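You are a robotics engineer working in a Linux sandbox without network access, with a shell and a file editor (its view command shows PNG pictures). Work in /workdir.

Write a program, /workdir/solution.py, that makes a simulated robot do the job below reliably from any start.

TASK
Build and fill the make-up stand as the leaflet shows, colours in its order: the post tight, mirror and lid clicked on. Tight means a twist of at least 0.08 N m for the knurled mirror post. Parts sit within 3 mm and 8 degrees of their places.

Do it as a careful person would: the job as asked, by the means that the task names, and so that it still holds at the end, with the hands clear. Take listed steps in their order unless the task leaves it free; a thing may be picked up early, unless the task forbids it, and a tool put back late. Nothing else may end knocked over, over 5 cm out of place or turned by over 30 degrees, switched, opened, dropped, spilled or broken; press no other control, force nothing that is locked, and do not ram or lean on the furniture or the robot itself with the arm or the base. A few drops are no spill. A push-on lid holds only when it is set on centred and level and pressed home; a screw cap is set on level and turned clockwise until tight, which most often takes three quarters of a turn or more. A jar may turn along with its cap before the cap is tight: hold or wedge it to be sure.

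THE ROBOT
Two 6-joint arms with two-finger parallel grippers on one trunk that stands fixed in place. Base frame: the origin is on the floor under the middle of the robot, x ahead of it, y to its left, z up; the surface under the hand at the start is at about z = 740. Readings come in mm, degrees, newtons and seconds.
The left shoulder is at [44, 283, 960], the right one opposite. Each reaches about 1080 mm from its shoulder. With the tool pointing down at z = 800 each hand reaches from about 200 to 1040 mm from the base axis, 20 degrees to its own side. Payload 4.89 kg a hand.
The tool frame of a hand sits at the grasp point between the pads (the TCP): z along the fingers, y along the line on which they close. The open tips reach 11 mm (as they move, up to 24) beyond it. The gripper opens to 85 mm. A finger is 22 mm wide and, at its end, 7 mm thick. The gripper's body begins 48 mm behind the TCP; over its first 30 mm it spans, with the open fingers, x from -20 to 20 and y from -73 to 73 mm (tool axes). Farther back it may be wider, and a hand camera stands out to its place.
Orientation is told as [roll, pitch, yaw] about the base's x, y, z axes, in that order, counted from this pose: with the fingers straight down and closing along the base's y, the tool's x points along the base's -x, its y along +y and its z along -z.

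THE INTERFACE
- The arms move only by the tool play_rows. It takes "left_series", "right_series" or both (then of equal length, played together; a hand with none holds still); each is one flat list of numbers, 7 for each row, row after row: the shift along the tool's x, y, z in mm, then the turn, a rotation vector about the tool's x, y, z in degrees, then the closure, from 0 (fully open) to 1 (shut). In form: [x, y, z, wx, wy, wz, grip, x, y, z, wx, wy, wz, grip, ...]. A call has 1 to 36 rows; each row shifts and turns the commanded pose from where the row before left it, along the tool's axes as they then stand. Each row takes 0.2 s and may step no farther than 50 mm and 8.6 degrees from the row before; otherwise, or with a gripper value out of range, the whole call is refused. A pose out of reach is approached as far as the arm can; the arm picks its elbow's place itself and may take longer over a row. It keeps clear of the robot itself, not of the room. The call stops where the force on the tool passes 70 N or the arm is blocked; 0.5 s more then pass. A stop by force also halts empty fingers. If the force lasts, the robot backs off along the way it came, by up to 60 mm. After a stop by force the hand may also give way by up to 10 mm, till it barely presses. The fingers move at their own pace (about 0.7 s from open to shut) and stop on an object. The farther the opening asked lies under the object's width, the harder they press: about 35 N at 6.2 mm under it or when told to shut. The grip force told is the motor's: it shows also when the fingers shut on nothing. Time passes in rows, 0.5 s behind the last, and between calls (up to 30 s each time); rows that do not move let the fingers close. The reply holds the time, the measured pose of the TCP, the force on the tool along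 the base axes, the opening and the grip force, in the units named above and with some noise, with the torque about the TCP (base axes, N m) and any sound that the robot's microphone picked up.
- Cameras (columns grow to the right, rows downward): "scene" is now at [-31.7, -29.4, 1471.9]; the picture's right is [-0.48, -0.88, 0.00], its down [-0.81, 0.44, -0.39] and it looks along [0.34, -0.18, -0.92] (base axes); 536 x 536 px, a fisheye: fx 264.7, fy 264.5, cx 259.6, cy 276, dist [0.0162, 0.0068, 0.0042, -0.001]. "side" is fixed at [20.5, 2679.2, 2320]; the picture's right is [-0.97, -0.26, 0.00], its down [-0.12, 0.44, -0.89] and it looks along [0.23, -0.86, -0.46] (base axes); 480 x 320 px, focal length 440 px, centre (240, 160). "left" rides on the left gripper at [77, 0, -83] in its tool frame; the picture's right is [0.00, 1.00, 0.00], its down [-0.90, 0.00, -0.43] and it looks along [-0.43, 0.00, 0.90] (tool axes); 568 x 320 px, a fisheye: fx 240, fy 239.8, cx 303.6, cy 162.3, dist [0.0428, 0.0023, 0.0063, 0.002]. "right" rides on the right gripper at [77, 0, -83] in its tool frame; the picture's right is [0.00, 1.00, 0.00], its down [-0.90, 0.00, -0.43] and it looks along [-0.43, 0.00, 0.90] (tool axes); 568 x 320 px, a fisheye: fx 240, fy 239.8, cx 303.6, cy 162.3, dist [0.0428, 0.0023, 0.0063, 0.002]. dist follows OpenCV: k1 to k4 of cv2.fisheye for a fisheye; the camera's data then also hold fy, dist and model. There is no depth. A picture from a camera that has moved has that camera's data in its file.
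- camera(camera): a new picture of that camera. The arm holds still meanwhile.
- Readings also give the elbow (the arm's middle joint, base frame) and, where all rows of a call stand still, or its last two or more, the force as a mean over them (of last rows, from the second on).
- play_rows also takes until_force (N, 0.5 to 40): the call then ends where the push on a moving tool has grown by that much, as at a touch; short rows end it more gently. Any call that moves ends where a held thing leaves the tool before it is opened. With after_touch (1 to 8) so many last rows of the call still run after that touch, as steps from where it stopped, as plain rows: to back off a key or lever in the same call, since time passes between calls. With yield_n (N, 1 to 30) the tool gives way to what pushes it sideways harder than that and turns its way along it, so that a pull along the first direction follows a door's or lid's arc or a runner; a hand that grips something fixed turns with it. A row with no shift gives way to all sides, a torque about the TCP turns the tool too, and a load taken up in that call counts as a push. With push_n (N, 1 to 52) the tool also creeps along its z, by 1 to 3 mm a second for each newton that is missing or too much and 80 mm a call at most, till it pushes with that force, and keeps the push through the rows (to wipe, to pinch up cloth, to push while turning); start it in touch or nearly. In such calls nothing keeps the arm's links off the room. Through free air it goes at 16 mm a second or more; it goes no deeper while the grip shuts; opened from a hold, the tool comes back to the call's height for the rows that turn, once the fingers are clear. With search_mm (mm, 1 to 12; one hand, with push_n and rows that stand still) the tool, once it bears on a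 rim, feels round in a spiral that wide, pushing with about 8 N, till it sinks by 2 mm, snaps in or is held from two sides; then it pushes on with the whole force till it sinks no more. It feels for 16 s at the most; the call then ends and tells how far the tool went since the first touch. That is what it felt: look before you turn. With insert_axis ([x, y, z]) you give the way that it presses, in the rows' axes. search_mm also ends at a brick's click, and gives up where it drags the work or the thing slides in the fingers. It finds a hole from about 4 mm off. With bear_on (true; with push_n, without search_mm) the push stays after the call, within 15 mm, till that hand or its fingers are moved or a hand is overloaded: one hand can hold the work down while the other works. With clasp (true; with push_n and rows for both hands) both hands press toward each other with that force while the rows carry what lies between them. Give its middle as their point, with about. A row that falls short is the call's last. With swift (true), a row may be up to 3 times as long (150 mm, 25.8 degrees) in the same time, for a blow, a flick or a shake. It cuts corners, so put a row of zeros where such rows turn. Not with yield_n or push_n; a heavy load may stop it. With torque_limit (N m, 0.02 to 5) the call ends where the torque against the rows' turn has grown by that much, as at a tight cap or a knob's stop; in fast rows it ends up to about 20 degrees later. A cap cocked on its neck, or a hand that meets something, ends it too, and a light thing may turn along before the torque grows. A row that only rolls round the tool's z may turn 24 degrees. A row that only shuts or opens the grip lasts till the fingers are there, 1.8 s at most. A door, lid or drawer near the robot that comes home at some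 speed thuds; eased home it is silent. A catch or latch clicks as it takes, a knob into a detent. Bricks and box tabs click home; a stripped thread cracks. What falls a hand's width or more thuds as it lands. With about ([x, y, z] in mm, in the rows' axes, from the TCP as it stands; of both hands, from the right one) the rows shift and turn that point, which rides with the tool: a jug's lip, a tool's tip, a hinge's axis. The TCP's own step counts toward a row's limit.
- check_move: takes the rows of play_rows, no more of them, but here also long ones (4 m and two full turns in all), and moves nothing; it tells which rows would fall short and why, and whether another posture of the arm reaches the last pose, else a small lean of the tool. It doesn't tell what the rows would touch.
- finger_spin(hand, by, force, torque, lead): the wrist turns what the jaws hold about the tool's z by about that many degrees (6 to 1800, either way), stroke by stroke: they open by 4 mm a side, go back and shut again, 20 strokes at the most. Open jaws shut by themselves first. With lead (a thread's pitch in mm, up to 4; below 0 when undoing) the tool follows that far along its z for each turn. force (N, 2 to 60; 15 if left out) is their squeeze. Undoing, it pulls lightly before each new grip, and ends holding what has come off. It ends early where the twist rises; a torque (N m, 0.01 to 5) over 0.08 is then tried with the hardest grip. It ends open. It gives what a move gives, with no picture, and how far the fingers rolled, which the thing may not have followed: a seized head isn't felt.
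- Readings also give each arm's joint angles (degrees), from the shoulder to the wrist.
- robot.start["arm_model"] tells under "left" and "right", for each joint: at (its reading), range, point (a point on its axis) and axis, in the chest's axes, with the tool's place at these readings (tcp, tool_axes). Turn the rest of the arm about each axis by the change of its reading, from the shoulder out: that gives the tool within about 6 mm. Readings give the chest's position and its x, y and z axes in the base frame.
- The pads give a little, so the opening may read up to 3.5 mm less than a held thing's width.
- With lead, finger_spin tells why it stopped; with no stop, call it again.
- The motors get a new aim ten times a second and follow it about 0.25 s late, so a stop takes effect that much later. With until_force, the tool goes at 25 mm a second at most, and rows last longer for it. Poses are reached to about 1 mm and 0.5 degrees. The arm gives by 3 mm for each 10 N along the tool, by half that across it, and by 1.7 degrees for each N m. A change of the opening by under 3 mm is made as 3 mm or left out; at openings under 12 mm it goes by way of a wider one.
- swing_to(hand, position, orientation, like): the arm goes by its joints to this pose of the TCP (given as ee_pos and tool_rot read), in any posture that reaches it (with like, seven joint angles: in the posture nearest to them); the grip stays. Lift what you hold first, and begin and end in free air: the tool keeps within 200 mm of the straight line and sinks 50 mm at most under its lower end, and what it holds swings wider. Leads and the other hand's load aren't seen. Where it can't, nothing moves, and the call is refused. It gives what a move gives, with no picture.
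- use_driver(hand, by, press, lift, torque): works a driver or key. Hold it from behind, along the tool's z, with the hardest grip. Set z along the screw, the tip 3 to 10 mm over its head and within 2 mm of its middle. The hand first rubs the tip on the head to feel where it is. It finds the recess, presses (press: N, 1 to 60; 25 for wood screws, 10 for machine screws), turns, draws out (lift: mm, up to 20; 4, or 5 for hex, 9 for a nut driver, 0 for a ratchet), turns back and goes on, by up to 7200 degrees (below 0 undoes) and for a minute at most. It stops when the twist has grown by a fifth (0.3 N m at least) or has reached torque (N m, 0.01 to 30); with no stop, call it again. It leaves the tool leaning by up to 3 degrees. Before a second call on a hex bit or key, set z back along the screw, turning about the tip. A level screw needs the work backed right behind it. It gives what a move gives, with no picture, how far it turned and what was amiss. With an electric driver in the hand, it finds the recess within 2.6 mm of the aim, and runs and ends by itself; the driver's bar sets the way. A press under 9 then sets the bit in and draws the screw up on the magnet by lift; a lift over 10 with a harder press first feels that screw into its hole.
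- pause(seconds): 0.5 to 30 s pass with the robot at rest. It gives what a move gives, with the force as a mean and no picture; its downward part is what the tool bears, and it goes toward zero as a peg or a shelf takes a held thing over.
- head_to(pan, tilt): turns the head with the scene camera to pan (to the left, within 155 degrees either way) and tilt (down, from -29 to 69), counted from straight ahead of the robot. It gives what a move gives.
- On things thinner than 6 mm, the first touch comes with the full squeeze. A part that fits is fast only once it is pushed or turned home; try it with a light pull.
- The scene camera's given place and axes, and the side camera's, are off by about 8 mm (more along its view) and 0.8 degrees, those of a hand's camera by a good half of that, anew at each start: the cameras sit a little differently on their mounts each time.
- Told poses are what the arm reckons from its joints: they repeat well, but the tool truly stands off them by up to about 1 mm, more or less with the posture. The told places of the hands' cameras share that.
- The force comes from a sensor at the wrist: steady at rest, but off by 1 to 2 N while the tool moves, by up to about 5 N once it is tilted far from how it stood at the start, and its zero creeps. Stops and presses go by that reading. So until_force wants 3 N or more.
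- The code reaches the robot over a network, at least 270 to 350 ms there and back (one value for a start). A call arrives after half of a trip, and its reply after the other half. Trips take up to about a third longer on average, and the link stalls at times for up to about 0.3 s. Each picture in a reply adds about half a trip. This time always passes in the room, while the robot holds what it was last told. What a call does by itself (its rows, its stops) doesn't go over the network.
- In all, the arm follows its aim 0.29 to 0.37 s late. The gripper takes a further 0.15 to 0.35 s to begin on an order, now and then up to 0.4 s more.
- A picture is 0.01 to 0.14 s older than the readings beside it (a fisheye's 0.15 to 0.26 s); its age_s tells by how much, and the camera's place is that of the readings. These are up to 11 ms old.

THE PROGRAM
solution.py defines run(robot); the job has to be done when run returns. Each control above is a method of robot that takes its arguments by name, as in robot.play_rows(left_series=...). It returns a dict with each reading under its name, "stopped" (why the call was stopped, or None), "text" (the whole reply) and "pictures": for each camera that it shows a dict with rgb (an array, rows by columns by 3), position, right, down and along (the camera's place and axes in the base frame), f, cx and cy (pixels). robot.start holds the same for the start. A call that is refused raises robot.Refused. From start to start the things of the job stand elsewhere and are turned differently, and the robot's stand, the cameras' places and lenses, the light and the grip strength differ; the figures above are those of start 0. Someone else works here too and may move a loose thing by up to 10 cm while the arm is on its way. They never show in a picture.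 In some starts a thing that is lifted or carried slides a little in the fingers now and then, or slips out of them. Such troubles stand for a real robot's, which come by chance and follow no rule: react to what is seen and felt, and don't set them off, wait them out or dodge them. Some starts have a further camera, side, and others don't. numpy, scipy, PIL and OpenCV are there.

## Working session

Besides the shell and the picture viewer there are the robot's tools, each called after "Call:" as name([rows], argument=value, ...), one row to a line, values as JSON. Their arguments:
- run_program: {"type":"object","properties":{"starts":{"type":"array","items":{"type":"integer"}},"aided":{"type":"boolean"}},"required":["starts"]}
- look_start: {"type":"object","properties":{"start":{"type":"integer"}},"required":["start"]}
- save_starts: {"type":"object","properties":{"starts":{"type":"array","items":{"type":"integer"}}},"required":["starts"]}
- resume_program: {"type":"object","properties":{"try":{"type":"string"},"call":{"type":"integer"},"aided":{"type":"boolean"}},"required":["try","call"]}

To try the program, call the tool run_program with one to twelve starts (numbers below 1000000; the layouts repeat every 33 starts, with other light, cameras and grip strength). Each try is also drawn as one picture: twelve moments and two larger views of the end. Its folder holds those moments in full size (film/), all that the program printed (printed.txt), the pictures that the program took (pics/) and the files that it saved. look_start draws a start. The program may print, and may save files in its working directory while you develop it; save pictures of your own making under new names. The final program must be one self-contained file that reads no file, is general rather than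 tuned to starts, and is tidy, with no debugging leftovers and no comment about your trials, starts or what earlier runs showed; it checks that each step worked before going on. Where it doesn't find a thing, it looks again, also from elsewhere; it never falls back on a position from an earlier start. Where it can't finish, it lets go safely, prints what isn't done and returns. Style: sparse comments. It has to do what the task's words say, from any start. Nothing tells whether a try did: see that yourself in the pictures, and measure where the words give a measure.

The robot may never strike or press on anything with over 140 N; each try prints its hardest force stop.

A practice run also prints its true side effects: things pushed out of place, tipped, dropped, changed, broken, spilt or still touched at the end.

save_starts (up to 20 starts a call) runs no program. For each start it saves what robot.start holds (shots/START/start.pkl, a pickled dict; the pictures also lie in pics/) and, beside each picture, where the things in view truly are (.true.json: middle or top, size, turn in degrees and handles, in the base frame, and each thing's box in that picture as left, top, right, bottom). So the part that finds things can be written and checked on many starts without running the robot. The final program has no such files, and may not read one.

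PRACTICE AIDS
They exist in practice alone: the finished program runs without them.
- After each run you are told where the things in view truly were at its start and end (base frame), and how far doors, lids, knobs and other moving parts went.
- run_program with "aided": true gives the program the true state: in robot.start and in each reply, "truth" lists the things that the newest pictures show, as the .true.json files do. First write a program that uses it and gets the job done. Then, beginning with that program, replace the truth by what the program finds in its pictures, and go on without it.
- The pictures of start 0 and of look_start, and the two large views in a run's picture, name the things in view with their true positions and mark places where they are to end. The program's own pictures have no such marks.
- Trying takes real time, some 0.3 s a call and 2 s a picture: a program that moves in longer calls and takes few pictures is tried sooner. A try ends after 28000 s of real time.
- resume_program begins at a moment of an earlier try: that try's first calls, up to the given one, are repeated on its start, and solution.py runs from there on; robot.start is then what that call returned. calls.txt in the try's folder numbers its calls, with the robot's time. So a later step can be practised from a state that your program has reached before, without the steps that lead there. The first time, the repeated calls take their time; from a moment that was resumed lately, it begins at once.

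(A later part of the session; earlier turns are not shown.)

```bash
cd /workdir; ls; ls src; wc -l src/*; cat src/a_geom.py
```

```text
ba.py
cal20.npy
cal20r.npy
cam.py
dev.py
dims.py
kin.py
lay.py
lib0.py
lib1.py
meas.py
mont.py
pics
runs
shots
solution.py
src
start0
t1.py
texcal.pkl
texcal.py
truths.py
a_geom.py
b_view.py
c_find.py
d_arm.py
  299 src/a_geom.py
  176 src/b_view.py
  245 src/c_find.py
  186 src/d_arm.py
  906 total
"""Builds and fills the bamboo make-up stand. Lengths are in mm, angles in degrees, poses are 4x4 matrices."""
import functools
import itertools

import cv2
import numpy as np
from scipy.spatial.transform import Rotation

TABLE = 740.0
X, Y, Z = np.eye(3)
DOWN = np.diag([-1.0, 1.0, -1.0])
SIDES = {"left": 1, "right": -1}
RANDOM = np.random.default_rng(0)


np.set_printoptions(precision=2, suppress=True, linewidth=200, legacy="1.25")  #D
def log(*words):  #D
    with open("log.txt", "a") as f: print(*words, file=f)  #D
  #D
  #D
KEPT = []  #D
def keep(view, arm):  #D
    import pickle  #D
    KEPT.append(dict(side=arm.side, jpg=cv2.imencode(".jpg", view.raw, [1, 97])[1], told=view.told, mount=view.mount.copy(), tool=view.hand.at, width=arm.width, things={n: t.at for n, t in arm.world.things.items()}, lens=(view.focal, view.middle, view.dist)))  #D
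    with open("looks.pkl", "ab") as f: pickle.dump(KEPT.pop(), f)  #D
    KEPT.append(0); log("  look", len(KEPT) - 1, arm.side, arm.reading["time_s"], view.hand.at[:3, 3])  #D
class Trouble(Exception):
    """A step did not work out; the job looks again and retries."""


class Lost(Trouble):
    def __init__(self, thing, how):
        super().__init__(f"the {thing.name} {how}")
        self.thing = thing


# ---------------------------------------------------------------- geometry

def rot(vector):
    return Rotation.from_rotvec(np.radians(vector)).as_matrix()


def turn_of(matrix):
    return np.degrees(Rotation.from_matrix(matrix).as_rotvec())


def pose(position=(0, 0, 0), axes=np.eye(3)):
    result = np.zeros(np.broadcast_shapes(np.shape(position)[:-1], np.shape(axes)[:-2]) + (4, 4))
    result[..., :3, :3], result[..., :3, 3], result[..., 3, 3] = axes, position, 1
    return result


def apply(frame, points):
    return np.asarray(points, float) @ np.swapaxes(frame[..., :3, :3], -1, -2) + (
        frame[..., None, :3, 3] if frame.ndim > 2 else frame[:3, 3])


def shifted(frame, by):
    return pose(frame[..., :3, 3] + by, frame[..., :3, :3])


def standing(x, y, yaw=0.0, z=TABLE):
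    return pose((x, y, z), rot(yaw * Z))


def yaw_of(frame):
    return np.degrees(np.arctan2(frame[1, 0], frame[0, 0]))


def angle(a, b):
    return np.degrees(np.arccos(np.clip(np.sum(a * b, -1), -1, 1)))


def norm(vectors):
    return np.sqrt(np.einsum("...i,...i", vectors, vectors))


def unit(vectors):
    return vectors / (norm(vectors)[..., None] + 1e-12)


def between(a, b, step, turn_step):
    """Poses that lead evenly from a (left out) to b."""
    shift, turn = b[:3, 3] - a[:3, 3], turn_of(a[:3, :3].T @ b[:3, :3])
    count = int(max(1, np.ceil(norm(shift) / step), np.ceil(norm(turn) / turn_step)))
    share = np.arange(1, count + 1)[:, None] / count
    return pose(a[:3, 3] + share * shift, a[:3, :3] @ rot(share * turn))


inv = np.linalg.inv


# ---------------------------------------------------------------- shapes

# Colours as seen from above, relative to the table top.
PALETTE = {
    "table": (0.9, 0.9, 0.9), "white": (1.0, 0.98, 0.96), "black": (0.12, 0.12, 0.12), "hand": (0.12, 0.12, 0.12),
    "bamboo": (0.87, 0.66, 0.35), "walnut": (0.55, 0.36, 0.19), "ebony": (0.24, 0.11, 0.04), "brass": (0.6, 0.44, 0.12),
    "teal": (0.3, 0.52, 0.47), "red": (0.68, 0.1, 0.11), "orange": (0.9, 0.41, 0.09), "pink": (0.9, 0.5, 0.63),
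    "purple": (0.36, 0.17, 0.52), "cut": (0, 0, 1)}
COLOURS = list(PALETTE)
TINTS = np.array(list(PALETTE.values()))


def box(colour, x, y, z, round_axis=None):
    """Each span is a pair of limits, or a half width about zero."""
    spans = np.array([(-s, s) if np.isscalar(s) else s for s in (x, y, z)], float)
    radial = np.zeros(3) if round_axis is None else 1 - np.eye(3)[round_axis]
    return COLOURS.index(colour), spans.mean(1), np.abs(np.diff(spans)[:, 0]) / 2, radial


def rod(colour, radius, z, x=0.0, y=0.0):
    return box(colour, (x - radius, x + radius), (y - radius, y + radius), z, 2)


class Shape:
    """Boxes and cylinders, less those of the colour "cut"."""

    def __init__(self, *solids):
        self.colour, self.mid, self.half, self.radial = map(np.array, zip(*solids))
        self.cut = self.colour == COLOURS.index("cut")
        self.round = self.radial.any(1)
        self.radius = (self.half * self.radial).max(1)
        self.low, self.high = (self.mid - self.half)[~self.cut].min(0), (self.mid + self.half)[~self.cut].max(0)
        self.centre, self.size = (self.low + self.high) / 2, norm(self.high - self.low) / 2

    def gaps(self, points):
        local = points[..., None, :] - self.mid
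        over = np.abs(local) - self.half
        ring = (norm(local * self.radial) - self.radius)[..., None]
        over = np.where(self.radial > 0, ring, over)
        outside = np.sqrt((np.maximum(over, 0) ** 2 * (1 - self.radial / 2)).sum(-1))
        return outside + np.minimum(over.max(-1), 0)

    def distance(self, points):
        gaps = self.gaps(points)
        return np.maximum(gaps[..., ~self.cut].min(-1), -gaps[..., self.cut].min(-1, initial=1e9))

    def colour_at(self, points):
        return self.colour[~self.cut][self.gaps(points)[..., ~self.cut].argmin(-1)]

    def cast(self, eye, rays):
        """Depth, surface normal and colour where each ray first meets the shape."""
        origin, slope = eye - self.mid, 1 / np.where(np.abs(rays) < 1e-9, 1e-9, rays).T[:, None]
        middle, spread = -origin.T[..., None] * slope, self.half.T[..., None] * np.abs(slope)
        if self.round.any():
            a, b = self.radial @ rays.T ** 2 + 1e-12, origin * self.radial @ rays.T
            square = b * b - a * ((origin ** 2 * self.radial).sum(1) - self.radius ** 2)[:, None]
            middle = np.where(self.radial.T[..., None], -b / a, middle)
            spread = np.where(self.radial.T[..., None], np.sign(square) * np.sqrt(np.abs(square)) / a, spread)
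        enter, leave = middle - spread, middle + spread
        near, far = enter.max(0), leave.min(0)
        depth = np.where(self.cut[:, None], far, near)
        solid = (near < far) & (depth > 0)
        if self.cut.any():
            within = (near[:, None] < depth + 1e-4) & (far[:, None] > depth + 1e-4)
            solid &= within[~self.cut].any(0) & ~within[self.cut].any(0)
        depth = np.where(solid, depth, np.inf)
        ray, first = np.arange(len(rays)), depth.argmin(0)
        depth, cut = depth[first, ray], self.cut[first]
        face = np.where(cut, leave[:, first, ray].argmin(0), enter[:, first, ray].argmax(0))
        axes = np.where(self.radial[first, face][:, None], self.radial[first], np.eye(3)[face])
        normal = unit((origin[first] + rays * np.minimum(depth, 1e4)[:, None]) * axes)
        return depth, np.where(cut[:, None], -normal, normal), self.colour[np.where(cut, 0, first)]

    def edges(self):
        """Points along the sharp edges, and the edges' directions."""
        points, tangents = [], []
        for mid, half, radial, radius in zip(self.mid, self.half, self.radial, self.radius):
            for i in range(3):
                along, u, v = np.roll(np.eye(3), -i, 0)
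                if not radius:
                    line = np.arange(0.8 - half[i], half[i] - 0.5, 1.2)[:, None] * along
                    for a, b in itertools.product((-1, 1), repeat=2):
                        points.append(mid + half * (a * u + b * v) + line)
                        tangents.append(np.tile(along, (len(line), 1)))
                elif not radial[i]:
                    phase = np.linspace(0, 2 * np.pi, int(5 * radius), endpoint=False)[:, None]
                    for a in (-1, 1):
                        points.append(mid + a * half * along + radius * (np.cos(phase) * u + np.sin(phase) * v))
                        tangents.append(np.cos(phase) * v - np.sin(phase) * u)
        points, tangents = np.vstack(points), np.vstack(tangents)
        keep = np.abs(self.distance(points)) < 0.05
        return points[keep], tangents[keep]

    def outline(self, eye):
        """The sharp edges and the cylinders' flanks as seen from a point."""
        points, tangents = [self.edges[0]], [self.edges[1]]
        for i in np.flatnonzero(self.round & ~self.cut):
            along, to_eye, radius = 1 - self.radial[i], (eye - self.mid[i]) * self.radial[i], self.radius[i]
            cosine = radius / max(norm(to_eye), 1e-6)
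            if cosine < 0.8:
                line = np.arange(0.8 - self.half[i] @ along, self.half[i] @ along - 0.5, 1.2)[:, None] * along
                for sine in np.sqrt(1 - cosine ** 2) * np.array([-1, 1]):
                    points.append(self.mid[i] + line + radius * (
                        cosine * unit(to_eye) + sine * np.cross(along, unit(to_eye))))
                    tangents.append(np.tile(along, (len(line), 1)))
        return np.vstack(points), np.vstack(tangents)

    def hulls(self):
        points = self.skin(self.size / 6)[0]
        gaps = self.gaps(points)
        return [(self.colour[i], points[gaps[:, i] < 0.1]) for i in np.flatnonzero(~self.cut) if gaps[:, i].min() < 0.1]

    @functools.cache
    def skin(self, step):
        """Points about a step apart on the outer faces, with their normals."""
        points, normals = [], []
        for i in np.flatnonzero(~self.cut):
            half, radial = self.half[i], self.radial[i]
            grid = np.stack(np.meshgrid(*[np.linspace(-1, 1, int(np.ceil(2 * h / step)) + 1) for h in half]), -1)
            grid = grid[np.abs(grid).max(-1) == 1]
            normal = np.trunc(grid)
            if self.round[i]:
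                ring = unit(grid * radial) * np.abs(grid * radial).max(1, keepdims=True)
                grid, normal = grid * (1 - radial) + ring, normal * (1 - radial) + ring * (norm(ring) > 0.999)[:, None]
            points.append(self.mid[i] + grid * half)
            normals.append(unit(normal))
        points, normals = np.vstack(points), np.vstack(normals)
        keep = self.distance(points + 0.3 * normals) > 0.1
        keep &= self.distance(points) < 0.05
        return points[keep], normals[keep]


FRAME_Y, STUD_Y, RING_Y = -30.0, 50.0, 40.0
COLUMNS, ROWS = (-54, -18, 18, 54), {"polish": FRAME_Y + 18, "lipstick": FRAME_Y - 18}
PLAN, PLAN_SCALE = Shape(box("bamboo", 63.5, (13, 81), (-0.2, 0))), 127 / 280
LEAFLET, CARTON = Shape(box("white", (-340, 90), (0, 330), (-20, 0))), Shape(box("pink", (0, 150), 700, (0, 200)))
SHAPES = {
    "base": Shape(
        box("bamboo", 140, 75, (0, 12)), box("bamboo", 77, (FRAME_Y - 41, FRAME_Y + 41), (12, 30)),
        box("cut", 70, (FRAME_Y - 34, FRAME_Y + 34), (12, 31)), box("cut", 73, (FRAME_Y - 2.5, FRAME_Y + 2.5), (12, 31)),
        *[box("cut", (x - 2.5, x + 2.5), (FRAME_Y - 37, FRAME_Y + 37), (12, 31)) for x in (-36, 0, 36)],
        *[rod("bamboo", 28.5, (12, 20), x, RING_Y) for x in (-108, 108)],
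        *[rod("cut", 24.7, (12, 21), x, RING_Y) for x in (-108, 108)], rod("brass", 4, (12, 24), 0, STUD_Y)),
    "rack": Shape(
        box("walnut", 85, 85, (0, 8)), rod("walnut", 5, (8, 19), 55, -30),
        *[box("walnut", (x - 29, x + 29), (y + s * 2.5, y + s * 5.5), (8, 14))
          for x, y in ((0, 65), (-40, 20), (-40, -25), (-40, -68)) for s in (-1, 1)]),
    "long divider": Shape(box("ebony", 72.5, 2, (0, 30)), *[box("cut", (x - 2.5, x + 2.5), 3, (15, 31)) for x in (-36, 0, 36)]),
    "short divider": Shape(box("ebony", 36.5, 2, (0, 30)), box("cut", 2.5, 3, (-1, 15))),
    "post": Shape(rod("brass", 16, (0, 14)), rod("brass", 8, (14, 62)), rod("brass", 5, (62, 73))),
    "mirror": Shape(rod("brass", 9, (0, 19)), box("brass", 45, 5.2, (17, 107), 1)),
    "cup": Shape(rod("black", 24, (0, 85)), rod("cut", 22, (3, 86))),
    "pot": Shape(rod("teal", 24, (0, 55)), rod("cut", 22, (3, 56))),
    "lid": Shape(rod("bamboo", 21.5, (0, 5)), rod("bamboo", 24, (5, 10)), rod("bamboo", 9, (10, 25)))}
HUES = ("red", "orange", "pink", "purple")
for hue in HUES:
    SHAPES[hue + " polish"] = Shape(rod(hue, 14, (0, 33)), rod(hue, 11, (33, 38)), rod("white", 8, (38, 71.5)),
                                    rod(hue, 5.7, (71.5, 72)))
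    SHAPES[hue + " lipstick"] = Shape(rod("brass", 10, (0, 22)), rod(hue, 10.5, (22, 72)))


def tip_reach(width):
    """How far the finger tips stand beyond the TCP."""
    return np.sqrt(57 ** 2 - (width / 2 - 5.9) ** 2) - 32.7


@functools.cache
def hand_shape(width):
    tip, pad = tip_reach(width), width / 2
    solids = [box("hand", 20, 36, (-78, -48)), rod("hand", 40, (-140, -78)), box("hand", (40, 98), 22, (-112, -88))]
    for s in (-1, 1):
        solids += [box("hand", 11, (s * pad, s * (pad + 7)), (tip - 42, tip)),
                   box("hand", 9, (s * (pad + 7), s * (pad + 12)), (tip - 42, tip - 9)),
                   box("hand", 14, (s * (pad + 1), s * (pad + 32)), (tip - 58, tip - 40))]
        for share in (0.25, 0.6):
            inner, outer, z = pad + share * (8 - pad), pad + 38 + share * (32 - pad), tip - 52 - share * (tip + 32)
            solids.append(box("hand", 19, (s * inner, s * outer), (z - 10, z + 10)))
    return Shape(*solids)


class Thing:
    def __init__(self, name, shape, at=None):
        self.name, self.shape, self.at = name, shape, at

    @property
    def centre(self):
        return apply(self.at, self.shape.centre)

    def distance(self, points):
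        return self.shape.distance(apply(inv(self.at), points))


def cast(things, eye, rays):
    """Depth, normal, colour and thing number of what each ray meets; the table is number -1."""
    depth = np.where(rays[:, 2] < -1e-3, (TABLE - eye[2]) / np.minimum(rays[:, 2], -1e-3), 1e4)
    normal, colour, owner = np.tile(Z, (len(rays), 1)), np.zeros(len(rays), int), np.full(len(rays), -1)
    for i, thing in enumerate(things):
        to_centre, axes = thing.centre - eye, thing.at[:3, :3]
        near = np.flatnonzero(to_centre @ to_centre - np.maximum(rays @ to_centre, 0) ** 2 < thing.shape.size ** 2)
        if len(near):
            hit, facing, tint = thing.shape.cast((eye - thing.at[:3, 3]) @ axes, rays[near] @ axes)
            first = hit < depth[near]
            near = near[first]
            depth[near], normal[near], colour[near], owner[near] = hit[first], facing[first] @ axes.T, tint[first], i
    return depth, normal, colour, owner
```

```bash
cd /workdir; cat src/b_view.py
```

```text
# ---------------------------------------------------------------- pictures

class View:
    """One picture of a hand camera. The mount is that camera's correction, shared by all its views."""

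    def __init__(self, picture, mount, tool, width):
        left, _, right = np.linalg.svd(np.array([picture[k] for k in ("right", "down", "along")], float).T)
        self.told, self.mount = pose(picture["position"], left @ right), mount
        self.focal = np.array([picture["f"], picture.get("fy", picture["f"])])
        self.middle, self.dist = np.array([picture["cx"], picture["cy"]]), picture["dist"]
        self.hand = Thing("hand", hand_shape(round(width)), tool)
        self.raw = np.asarray(picture["rgb"])
        self.limit = np.array(self.raw.shape[1::-1]) - 1

    @property
    def camera(self):
        return self.told @ self.mount

    @property
    def eye(self):
        return self.camera[:3, 3]

    def bend(self, theta):
        square, k = theta * theta, self.dist
        return 1 + square * (k[0] + square * (k[1] + square * (k[2] + square * k[3])))

    def project(self, points, camera=None):
        camera = self.camera if camera is None else camera
        local = (points - camera[:3, 3]) @ camera[:3, :3]
        across = np.hypot(local[..., 0], local[..., 1]) + 1e-9
        theta = np.minimum(np.arctan2(across, local[..., 2]), 1.6)
        return self.middle + self.focal * local[..., :2] * (theta * self.bend(theta) / across)[..., None]

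    def rays(self, pixels):
        flat = (pixels - self.middle) / self.focal
        theta = bent = norm(flat)
        for _ in range(5):
            theta = bent / self.bend(theta)
        return np.concatenate([unit(flat) * np.sin(theta)[..., None], np.cos(theta)[..., None]], -1) @ self.camera[:3, :3].T

    def inside(self, pixels, margin=3):
        return ((pixels > margin) & (pixels < self.limit - margin)).all(-1) & (
            norm((pixels - self.middle) / self.focal) < 1.15)

    def grid(self, step):
        return np.stack(np.meshgrid(*[np.arange(0.0, n + 1, step) for n in self.limit]), -1)

    def image(self):
        """The picture divided by the table's colour."""
        pixels = self.grid(4).reshape(-1, 2)
        rays = self.rays(pixels)
        spots = self.eye + rays * ((TABLE - self.eye[2]) / np.minimum(rays[:, 2], -1e-3))[:, None]
        values = self.raw[::4, ::4].reshape(-1, 3).astype(np.float32)
        plain = (np.ptp(values, axis=1) < 0.22 * values.max(1)) & (values.min(1) > 60) & self.inside(pixels)
        on_table = plain & (np.abs(spots[:, 0] - 820) < 240) & (np.abs(spots[:, 1]) < 600)
        white = np.median(values[on_table if on_table.sum() > 100 else plain], 0) if plain.any() else 170
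        return (self.raw / white).astype(np.float32)

    def likeness(self):
        """For each colour and pixel, from 0 to 255: how well it suits, next to the colour that suits best."""
        def traits(rgb):
            logs = np.log(rgb + 0.05)
            return -np.diff(logs), np.log(rgb.max(-1) + 0.15)
        (chroma, light), (chromas, lights) = traits(self.image), traits(TINTS.astype(np.float32))
        depth = norm(chromas)
        heading = np.arctan2(chromas[:, 1], chromas[:, 0])
        along = (chroma @ [np.cos(heading), np.sin(heading)] - depth) / (0.07 + 0.22 * depth)
        across = chroma @ [-np.sin(heading), np.cos(heading)] / (0.06 + 0.05 * depth)
        misfit = along ** 2 + across ** 2 + ((light[..., None] - lights) / 0.3) ** 2
        misfit = np.moveaxis(misfit, -1, 0).copy()
        return (255 * np.exp((np.minimum(misfit.min(0), 12) - misfit) / 4)).astype(np.uint8)

    def hidden(self):
        grid = self.grid(3)
        owner = cast([self.hand], self.eye, self.rays(grid.reshape(-1, 2)))[3].reshape(grid.shape[:2])
        mask = ((owner == 0) | ~self.inside(grid)).astype(np.uint8)
        return cv2.dilate(cv2.resize(mask, self.raw.shape[1::-1]), np.ones((3, 3))) > 0

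    def sample(self, pixels):
        grid = pixels.astype(np.float32).reshape(len(pixels), -1, 2)
        values = cv2.remap(self.image, grid, None, cv2.INTER_CUBIC, borderMode=cv2.BORDER_REPLICATE)
        return values.reshape(pixels.shape[:-1] + (3,))


CONTRAST = np.array([[0.25, 0.25, 0.2], [1.2, -1.2, 0], [0, 1, -1]]).T


def match_edges(view, thing, scene, reach):
    """Finds the thing's edges in a picture, up to reach pixels from where they are expected.

    Gives the points on the thing, the edges' normals in the picture, where they were found, and how clearly."""
    eye, scene = view.eye, scene + [view.hand]
    points, tangents = thing.shape.outline(apply(inv(thing.at), eye))
    stride = max(1, int(norm(thing.centre - eye) * len(points) ** 0.5 / 2500))
    points, tangents = apply(thing.at, points[::stride]), tangents[::stride] @ thing.at[:3, :3].T
    pixels = view.project(points)
    along = view.project(points + tangents) - pixels
    keep = view.inside(pixels) & (norm(along) * norm(points - eye) > 0.3 * view.focal[0])
    keep[keep] = cast(scene, eye, unit(points[keep] - eye))[0] > norm(points[keep] - eye) - 1.5
    points, pixels, along = points[keep], pixels[keep], unit(along[keep])
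    across = along[:, ::-1] * [1, -1]
    sides = view.rays(pixels + np.array([-0.8, 0.8, -2.5, 2.5])[:, None, None] * across)
    depth, normal, colour, owner = (a.reshape(4, len(points), *a.shape[1:]) for a in cast(scene, eye, sides.reshape(-1, 3)))
    behind = depth[:2] > depth[1::-1] + 6
    shade = (0.72 + 0.28 * normal[:2, :, 2]) * np.where(behind & (colour[0] == colour[1]), 0.8, 1)
    expected = np.diff(TINTS[colour[:2]] * shade[..., None], axis=0)[0] @ CONTRAST
    nook = (colour[0] == colour[1]) & ~behind.any(0) & (depth[:2].mean(0) < norm(points - eye))
    keep = (norm(expected) > 0.035) & (owner != len(scene) - 1).all(0) & ~nook
    points, pixels, along, across, expected = (a[keep] for a in (points, pixels, along, across, expected))
    if not len(points):
        return points, across, pixels, np.zeros(0)
    steps = np.arange(-reach - 1.5, reach + 1.6, 0.5)
    lines = pixels[:, None] + steps[:, None] * across[:, None]
    profile = sum(view.sample(lines + k * along[:, None]) for k in (-1, 0, 1)) @ CONTRAST / 3
    slope = ((profile[:, 4:] - profile[:, :-4]) * unit(expected)[:, None]).sum(-1)
    before, middle, after, steps = slope[:, :-2], slope[:, 1:-1], slope[:, 2:], steps[3:-3]
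    clarity = np.clip(middle / (0.02 + 0.35 * norm(expected))[:, None], 0, 1.5) * (middle >= np.maximum(before, after))
    best = np.arange(len(points)), (clarity * np.exp(-(steps / reach) ** 2)).argmax(1)
    offset = steps[best[1]] + 0.25 * (after - before)[best] / np.maximum((2 * middle - before - after)[best], 1e-3)
    return points, across, pixels + np.clip(offset, -reach, reach)[:, None] * across, np.minimum(clarity[best], 1)


def twist(frame, change):
    """The motion that shifts and turns by the six numbers of change along the frame's axes."""
    return frame @ pose(change[:3], rot(change[3:])) @ inv(frame)


FLAT = (30, 30, 0.001, 0.001, 0.001, 20)
FREE = (10, 10, 10, 15, 15, 15)


def fit(views, scene, groups, reaches=(5, 3, 2), mounts=()):
    """Moves each group (things, frame, slack along the frame's six axes), and the mounts, onto the pictures' edges."""
    slack = np.concatenate([group[2] for group in groups] + [(8, 8, 12, 1, 1, 1)] * len(mounts))
    total = np.zeros(len(slack))
    for reach in reaches:
        slopes, misses, weights = [], [], []
        for view, (i, (things, frame, _)) in itertools.product(views, enumerate(groups)):
            for thing in things:
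                points, across, found, clarity = match_edges(view, thing, scene, reach)
                pixels = view.project(points)
                rate = ((view.project(points[:, None] + 0.1 * np.eye(3)) - pixels[:, None]) * across[:, None]).sum(-1) / 0.1
                slope = np.zeros((len(points), len(slack)))
                for j, axes, sign in [(i, frame, 1)] + [
                        (len(groups) + k, view.camera, -1) for k, mount in enumerate(mounts) if mount is view.mount]:
                    lever = np.radians(np.cross(points - axes[:3, 3], rate))
                    slope[:, 6 * j:6 * j + 6] = sign * np.hstack([rate @ axes[:3, :3], lever @ axes[:3, :3]])
                slopes.append(slope)
                misses.append(((found - pixels) * across).sum(-1))
                weights.append(clarity ** 2)
        slope, miss, weight = np.vstack(slopes), np.concatenate(misses), np.concatenate(weights)
        change = np.zeros(len(slack))
        for scale in reach * np.array([1, 0.6, 0.4, 0.3, 0.25, 0.25]):
            heavy = slope.T * (0.3 * weight / (1 + ((miss - slope @ change) / scale) ** 2) ** 2)
            change = np.linalg.solve(heavy @ slope + np.diag(slack ** -2.0), heavy @ miss - total / slack ** 2)
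        total += change
        for (things, frame, _), part in zip(groups, change.reshape(-1, 6)):
            for thing in things:
                thing.at = twist(frame, part) @ thing.at
        for mount, part in zip(mounts, change.reshape(-1, 6)[len(groups):]):
            mount[:] = mount @ twist(np.eye(4), part)


def support(views, scene, things):
    """The share of the things' edges that the pictures show where they are expected."""
    seen = []
    for view, thing in itertools.product(views, things):
        points, _, found, clarity = match_edges(view, thing, scene, 2)
        seen.append(clarity * np.exp(-(norm(found - view.project(points)) / 1.3) ** 2))
    seen = np.concatenate(seen)
    return seen.sum() / (len(seen) + 5)
```

```bash
cd /workdir; cat src/c_find.py
```

```text
# ---------------------------------------------------------------- finding things

# The tilts in which each kind of thing comes to rest.
RESTS = {"base": (0,), "rack": (0,), "divider": (90, -90, 0), "post": (98, 0), "mirror": (88, -88),
         "cup": (0, 90, 180), "pot": (0, 90, 180), "lid": (0, 180, 135), "polish": (0, 90), "lipstick": (0, 90, 180)}


def kind(thing):
    return thing.name.split()[-1]


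class Floor:
    """Heights of the table and of what stands on it."""
    CORNER, CELL = np.array([400, -800]), 2

    def __init__(self, things):
        self.heights = np.full((450, 800), TABLE)
        for thing in things:
            points = apply(thing.at, thing.shape.skin(1.5)[0])
            np.maximum.at(self.heights, self.cells(points), points[:, 2])
        self.heights = cv2.erode(self.heights, np.ones((2, 2)))

    def cells(self, points):
        index = np.clip((points[..., :2] - self.CORNER) // self.CELL, 0, np.array(self.heights.shape) - 1).astype(int)
        return index[..., 0], index[..., 1]

    def settle(self, points, poses):
        points = apply(poses, points)
        return shifted(poses, (self.heights[self.cells(points)] - points[..., 2]).max(-1)[..., None] * Z)


def evidence(view, colours, others):
    """Per colour, how each pixel speaks for it: +1 for, -1 against, 0 where it is hidden or accounted for."""
    covered = {}
    for other in others:
        for colour, points in other.shape.hulls:
            hull = cv2.convexHull(np.rint(view.project(apply(other.at, points))).astype(np.int32))
            cv2.fillConvexPoly(covered.setdefault(colour, np.zeros(view.raw.shape[:2], np.uint8)), hull, 1)
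    known = view.hidden.astype(np.float32)
    for colour, mask in covered.items():
        known = np.maximum(known, view.likeness[colour] / np.float32(255) * cv2.dilate(mask, np.ones((5, 5))))
    return (view.likeness[colours] / np.float32(127.5) - 1) * (1 - known) ** 2


class Table:
    """The part of the table top on which things can stand."""
    BACK = 1110

    def __init__(self, views):
        xs, ys = np.arange(400, 950, 5.0), np.arange(-900, 900, 5.0)
        cells = np.stack(np.meshgrid(xs, ys, TABLE, indexing="ij"), -1)[:, :, 0]
        votes, count = np.zeros(cells.shape[:2]), np.full(cells.shape[:2], 0.01)
        for view in views:
            pixels = view.project(cells)
            u, v = np.moveaxis(np.clip(np.rint(pixels), 0, view.limit).astype(int), -1, 0)
            rgb = view.sample(pixels)
            votes += (np.ptp(rgb, axis=-1) < 0.07) * np.minimum(rgb.min(-1), 1) ** 2 * ~view.hidden[v, u]
            count += ~view.hidden[v, u]

        def rise(profile):
            return np.convolve(np.pad(profile, 8, "edge"), np.repeat([1, -1], 8), "valid")[:-1]
        plain = votes / count
        self.front = xs[rise(plain[:, np.abs(ys) < 450].mean(1))[:60].argmax()]
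        across = rise(plain[xs > self.front + 20].mean(0))
        self.right, self.left = ys[(across * (ys < -400)).argmax()], ys[(across * (ys > 400)).argmin()]

    def margin(self, points):
        x, y = points[..., 0], points[..., 1]
        return np.min([x - self.front, self.BACK - x, y - self.right, self.left - y], 0)


def search(thing, views, others, table, tilts, near=None, tumbled=False, count=4):
    """Likely poses of a thing, judged by colour alone; near is a centre and a radius."""
    shape, floor = thing.shape, Floor(others if tumbled else [])
    feet, outward = shape.skin(shape.size / 5)
    bulging = np.flatnonzero((feet * outward).sum(1) > (outward @ feet.T).max(1) - 9)
    bulging = RANDOM.choice(bulging[np.argsort(np.abs(outward[bulging]).max(1), kind="stable")][:len(bulging) * 2 // 3], 120)
    halo, outward = (feet + (3 + shape.size / 15) * outward)[bulging], outward[bulging]
    points, normals = shape.skin(1.5)
    chosen = RANDOM.choice(len(points), 120)
    points, normals = points[chosen], normals[chosen]
    colours, index = np.unique(shape.colour_at(points - 0.1 * normals), return_inverse=True)
    telling = colours != COLOURS.index("white")
    maps = [evidence(view, [*colours, COLOURS.index("table")], others) for view in views]

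    def centres_of(poses):
        return apply(poses, shape.centre[None])[:, 0]

    def astray(places, slack):
        return (table.margin(places) < -slack) | (norm(places[:, :2] - near[0][:2]) > near[1] + slack if near else False)

    def score(poses, n):
        total, weight = np.zeros(len(poses)), np.full(len(poses), n / 10)
        inner, outer = apply(poses, points[:n]), apply(poses, halo[:n])
        for view, votes in zip(views, maps):
            towards = (unit(view.eye - centres_of(poses))[:, None] @ poses[:, :3, :3])[:, 0]
            for places, layer, use in ((inner, index, towards @ normals[:n].T > 0),
                                       (outer, 0 * index - 1, np.abs(towards @ outward[:n].T) < 0.3)):
                i, j = np.nonzero(use)
                u, v = np.clip(np.rint(view.project(places[i, j])), 0, view.limit).astype(int).T
                vote = votes[layer[j], v, u]
                total += np.bincount(i, vote, len(poses))
                weight += np.bincount(i, 0.2 + 0.8 * (np.abs(vote) > 0.05), len(poses))
        return total / weight - astray(centres_of(poses), 10)

    def leaders(poses, scores, number):
        order = np.argsort(-scores)[:4 * number]
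        centres = centres_of(poses[order])
        rivals = np.tril(norm(centres[:, None] - centres) < shape.size, -1).sum(1)
        return order[np.argsort(0.25 * rivals / number - scores[order])[:number]]

    global SCORE; SCORE = score  #D
    seeds = []
    for view, votes in zip(views, maps):
        c, v, u = np.nonzero([cv2.blur(vote, (3, 3)) * use > 0.3 for vote, use in zip(votes, telling)])
        rays = view.rays(np.c_[u, v])
        spots = view.eye + rays * ((TABLE + 20 - view.eye[2]) / np.minimum(rays[:, 2], -1e-3))[:, None]
        keep = ~astray(spots, 40)
        crowd = np.unique(spots[keep, :2] // (2 * shape.size), axis=0, return_inverse=True, return_counts=True)
        if keep.any():
            chance = np.minimum(crowd[2], 30)[crowd[1]] / crowd[2][crowd[1]]
            pick = RANDOM.choice(np.flatnonzero(keep), (6000 if tumbled else 2400) // len(views), p=chance / chance.sum())
            anchors = points[(RANDOM.random((len(pick), len(points))) * (index == c[pick, None])).argmax(1)]
            axes = rot(RANDOM.uniform(0, 360, (len(pick), 1)) * Z) @ rot(RANDOM.choice(tilts, (len(pick), 1)) * X)
            if tumbled:
                axes = axes @ rot(RANDOM.normal(0, 25, (len(pick), 3)) * RANDOM.integers(0, 2, (len(pick), 1)))
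            poses, offsets = pose((0, 0, 0), axes), (axes @ anchors[..., None])[..., 0]
            for _ in range(2):
                height = floor.settle(feet, poses)[:, 2, 3] + offsets[:, 2]
                poses = pose(view.eye + rays[pick] * ((height - view.eye[2]) / rays[pick, 2])[:, None] - offsets, axes)
            seeds.append(floor.settle(feet, poses))
    if not seeds:
        return []
    poses = np.concatenate(seeds)
    poses = poses[leaders(poses, score(poses, 30), len(poses) // 12)]
    scores = score(poses, 120)
    for size, keep in zip(np.geomspace(1, 0.15, 11), np.array([40, 30, 20, 20, 12, 12, 12, 8, 8, 8, 8]) * (1 + 3 * tumbled)):
        best = leaders(poses, scores, keep)
        poses, scores = poses[best], scores[best]
        tries = np.repeat(poses, 5, 0)
        axes = rot(RANDOM.normal(0, 18 * size, (len(tries), 3)) * (0.5 * tumbled, 0.5 * tumbled, 1)) @ tries[:, :3, :3]
        moves = RANDOM.normal(0, size * (4 + shape.size / 12), (len(tries), 3))
        tries = floor.settle(feet, pose(centres_of(tries) + moves - axes @ shape.centre, axes))
        gains = score(tries, 120).reshape(-1, 5)
        better = gains.max(1) > scores
        poses[better] = tries.reshape(-1, 5, 4, 4)[np.arange(len(poses)), gains.argmax(1)][better]
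        scores = np.maximum(scores, gains.max(1))
    found = []
    for i in np.argsort(-scores):
        spread = apply(poses[i], points)
        if len(found) < count and all(shape.distance(apply(inv(other), spread)).max() > 5 for _, other in found):
            found.append((scores[i], poses[i]))
    return found


RACK_PLACES = {"long divider": standing(0, 65, 0, 8), "first short divider": standing(-40, 20, 0, 8),
               "second short divider": standing(-40, -25, 0, 8), "third short divider": standing(-40, -68, 0, 8),
               "mirror": standing(55, -30, 90, 8)}


class World:
    """What is known of the things. A thing that sits in the rack or the base moves with it."""

    def __init__(self):
        self.table, self.fixtures = None, []
        names = [name for name in SHAPES if name != "short divider"] + [n for n in RACK_PLACES if "short" in n]
        self.things = {name: Thing(name, SHAPES["short divider" if "short" in name else name]) for name in names}
        self.base, self.rack = self.things["base"], self.things["rack"]
        self.carrier = {self.things[name]: self.rack for name in RACK_PLACES}

    def scene(self, *without):
        return [thing for thing in self.things.values() if thing.at is not None and thing not in without]

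    def group(self, thing):
        return [thing] + [rider for rider, carrier in self.carrier.items() if carrier is thing]

    def put(self, thing, at):
        for rider in self.group(thing)[1:]:
            rider.at = at @ (RACK_PLACES[rider.name] if rider.at is None else inv(thing.at) @ rider.at)
        thing.at = at

    def freedom(self, thing, slack=FLAT):
        return self.group(thing), pose(thing.centre), slack

    def refine(self, thing, views, slack=FLAT, reaches=(6, 4, 2, 2)):
        fit(views, self.scene(), [self.freedom(thing, slack)], reaches)
        return support(views, self.scene(), self.group(thing))

    def locate(self, thing, views, tilts=None, near=None, tumbled=False):
        """Searches the pictures for a thing and gives how well its best pose suits them, from 0 to 1."""
        group, before, rated = self.group(thing), thing.at, []
        found = search(thing, views, self.scene(*group), self.table, tilts or RESTS[kind(thing)], near, tumbled)
        if thing in (self.base, self.rack):
            found = [(score, at @ pose(axes=rot(turn * Z))) for i, (score, at) in enumerate(found)
                     if all(norm(at[:3, 3] - other[:3, 3]) > 60 for _, other in found[:i])
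                     for turn in range(0, 360, 90 if thing is self.rack else 180)]
        for colour_score, at in found:
            if colour_score > 0.7 * found[0][0] > 0:
                self.put(thing, at)
                reaches = (12, 8, 5, 3, 2) if thing in (self.base, self.rack) else (6, 4, 2, 2)
                edge_score = self.refine(thing, views, FREE if tumbled else FLAT, reaches)
                rated.append((edge_score * min(1, colour_score / 0.35), thing.at))
        rating, at = max(rated, key=lambda pair: pair[0], default=(0, before))
        if at is not None:
            self.put(thing, at)
        log("locate", thing.name, [round(float(f[0]), 2) for f in found], [round(float(r[0]), 2) for r in rated], None if at is None else at[:3, 3].round())  #D
        return rating

    def calibrate(self, views, reaches):
        mounts = list({id(view.mount): view.mount for view in views}.values())
        fit(views, self.scene(), [self.freedom(t) for t in self.scene(*self.carrier)], reaches, mounts)

    def read_leaflet(self, views):
        """Reads the colour order of both rows off the leaflet's plan, and notes where the leaflet stands."""
        places = np.stack(np.meshgrid(np.arange(930, 1200, 6), np.arange(-500, 400, 6), TABLE), -1).reshape(-1, 3)
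        poses = pose(places, rot(-90 * Z) @ rot(60 * X))
        marks = [(x, y, 0) for x in (-56, -30, 0, 30, 56) for y in (20, 47, 74)]
        marks += [(x, y, 0) for x in (-70, 70) for y in (25, 47, 70)] + [(x, y, 0) for x in (-40, 0, 40) for y in (6, 88)]
        marks, brown, count = apply(poses, marks), 0, 0.5
        for view in views:
            u, v = np.moveaxis(np.clip(np.rint(view.project(marks)), 0, view.limit).astype(int), -1, 0)
            count = count + ~view.hidden[v, u]
            brown = brown + np.clip(view.image[..., 0] - view.image[..., 2], 0, 0.3)[v, u] * ~view.hidden[v, u]
        contrast = (brown / count) @ np.repeat([1 / 15, -1 / 12], [15, 12])
        plan, orders = Thing("plan", PLAN, poses[contrast.argmax()]), {}
        fit(views, self.scene() + [plan], [([plan], pose(plan.centre), (20, 20, 2, 0.1, 1, 5))], (6, 4, 2, 2))
        log("leaflet", contrast.max(), plan.at[:3, 3].round(), round(yaw_of(plan.at)), support(views, self.scene() + [plan], [plan]))  #D
        for row, y in ROWS.items():
            spots = apply(plan.at, [(PLAN_SCALE * x, 47 + PLAN_SCALE * y, 0) for x in COLUMNS])
            seen = np.zeros((4, 3))
            for view in views:
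                pixels = view.project(spots)
                clear = view.inside(pixels) & (cast(self.scene() + [view.hand], view.eye, unit(spots - view.eye))[0]
                                               > norm(spots - view.eye) - 5)
                seen += unit(view.sample(pixels)) * (clear / norm(spots - view.eye) ** 4)[:, None]
            misfit = {order: norm(unit(seen) - unit(np.array([PALETTE[hue] for hue in order]))).sum()
                      for order in itertools.permutations(HUES)}
            orders[row] = min(misfit, key=misfit.get)
            log("leaflet", row, orders[row], np.sort(list(misfit.values()))[:2].round(2))  #D
            if misfit[orders[row]] > 0.8:
                raise Trouble("the leaflet can't be read")
        self.fixtures = [Thing("leaflet", LEAFLET, plan.at), Thing("carton", CARTON, standing(Table.BACK + 5, 0))]
        return orders
```

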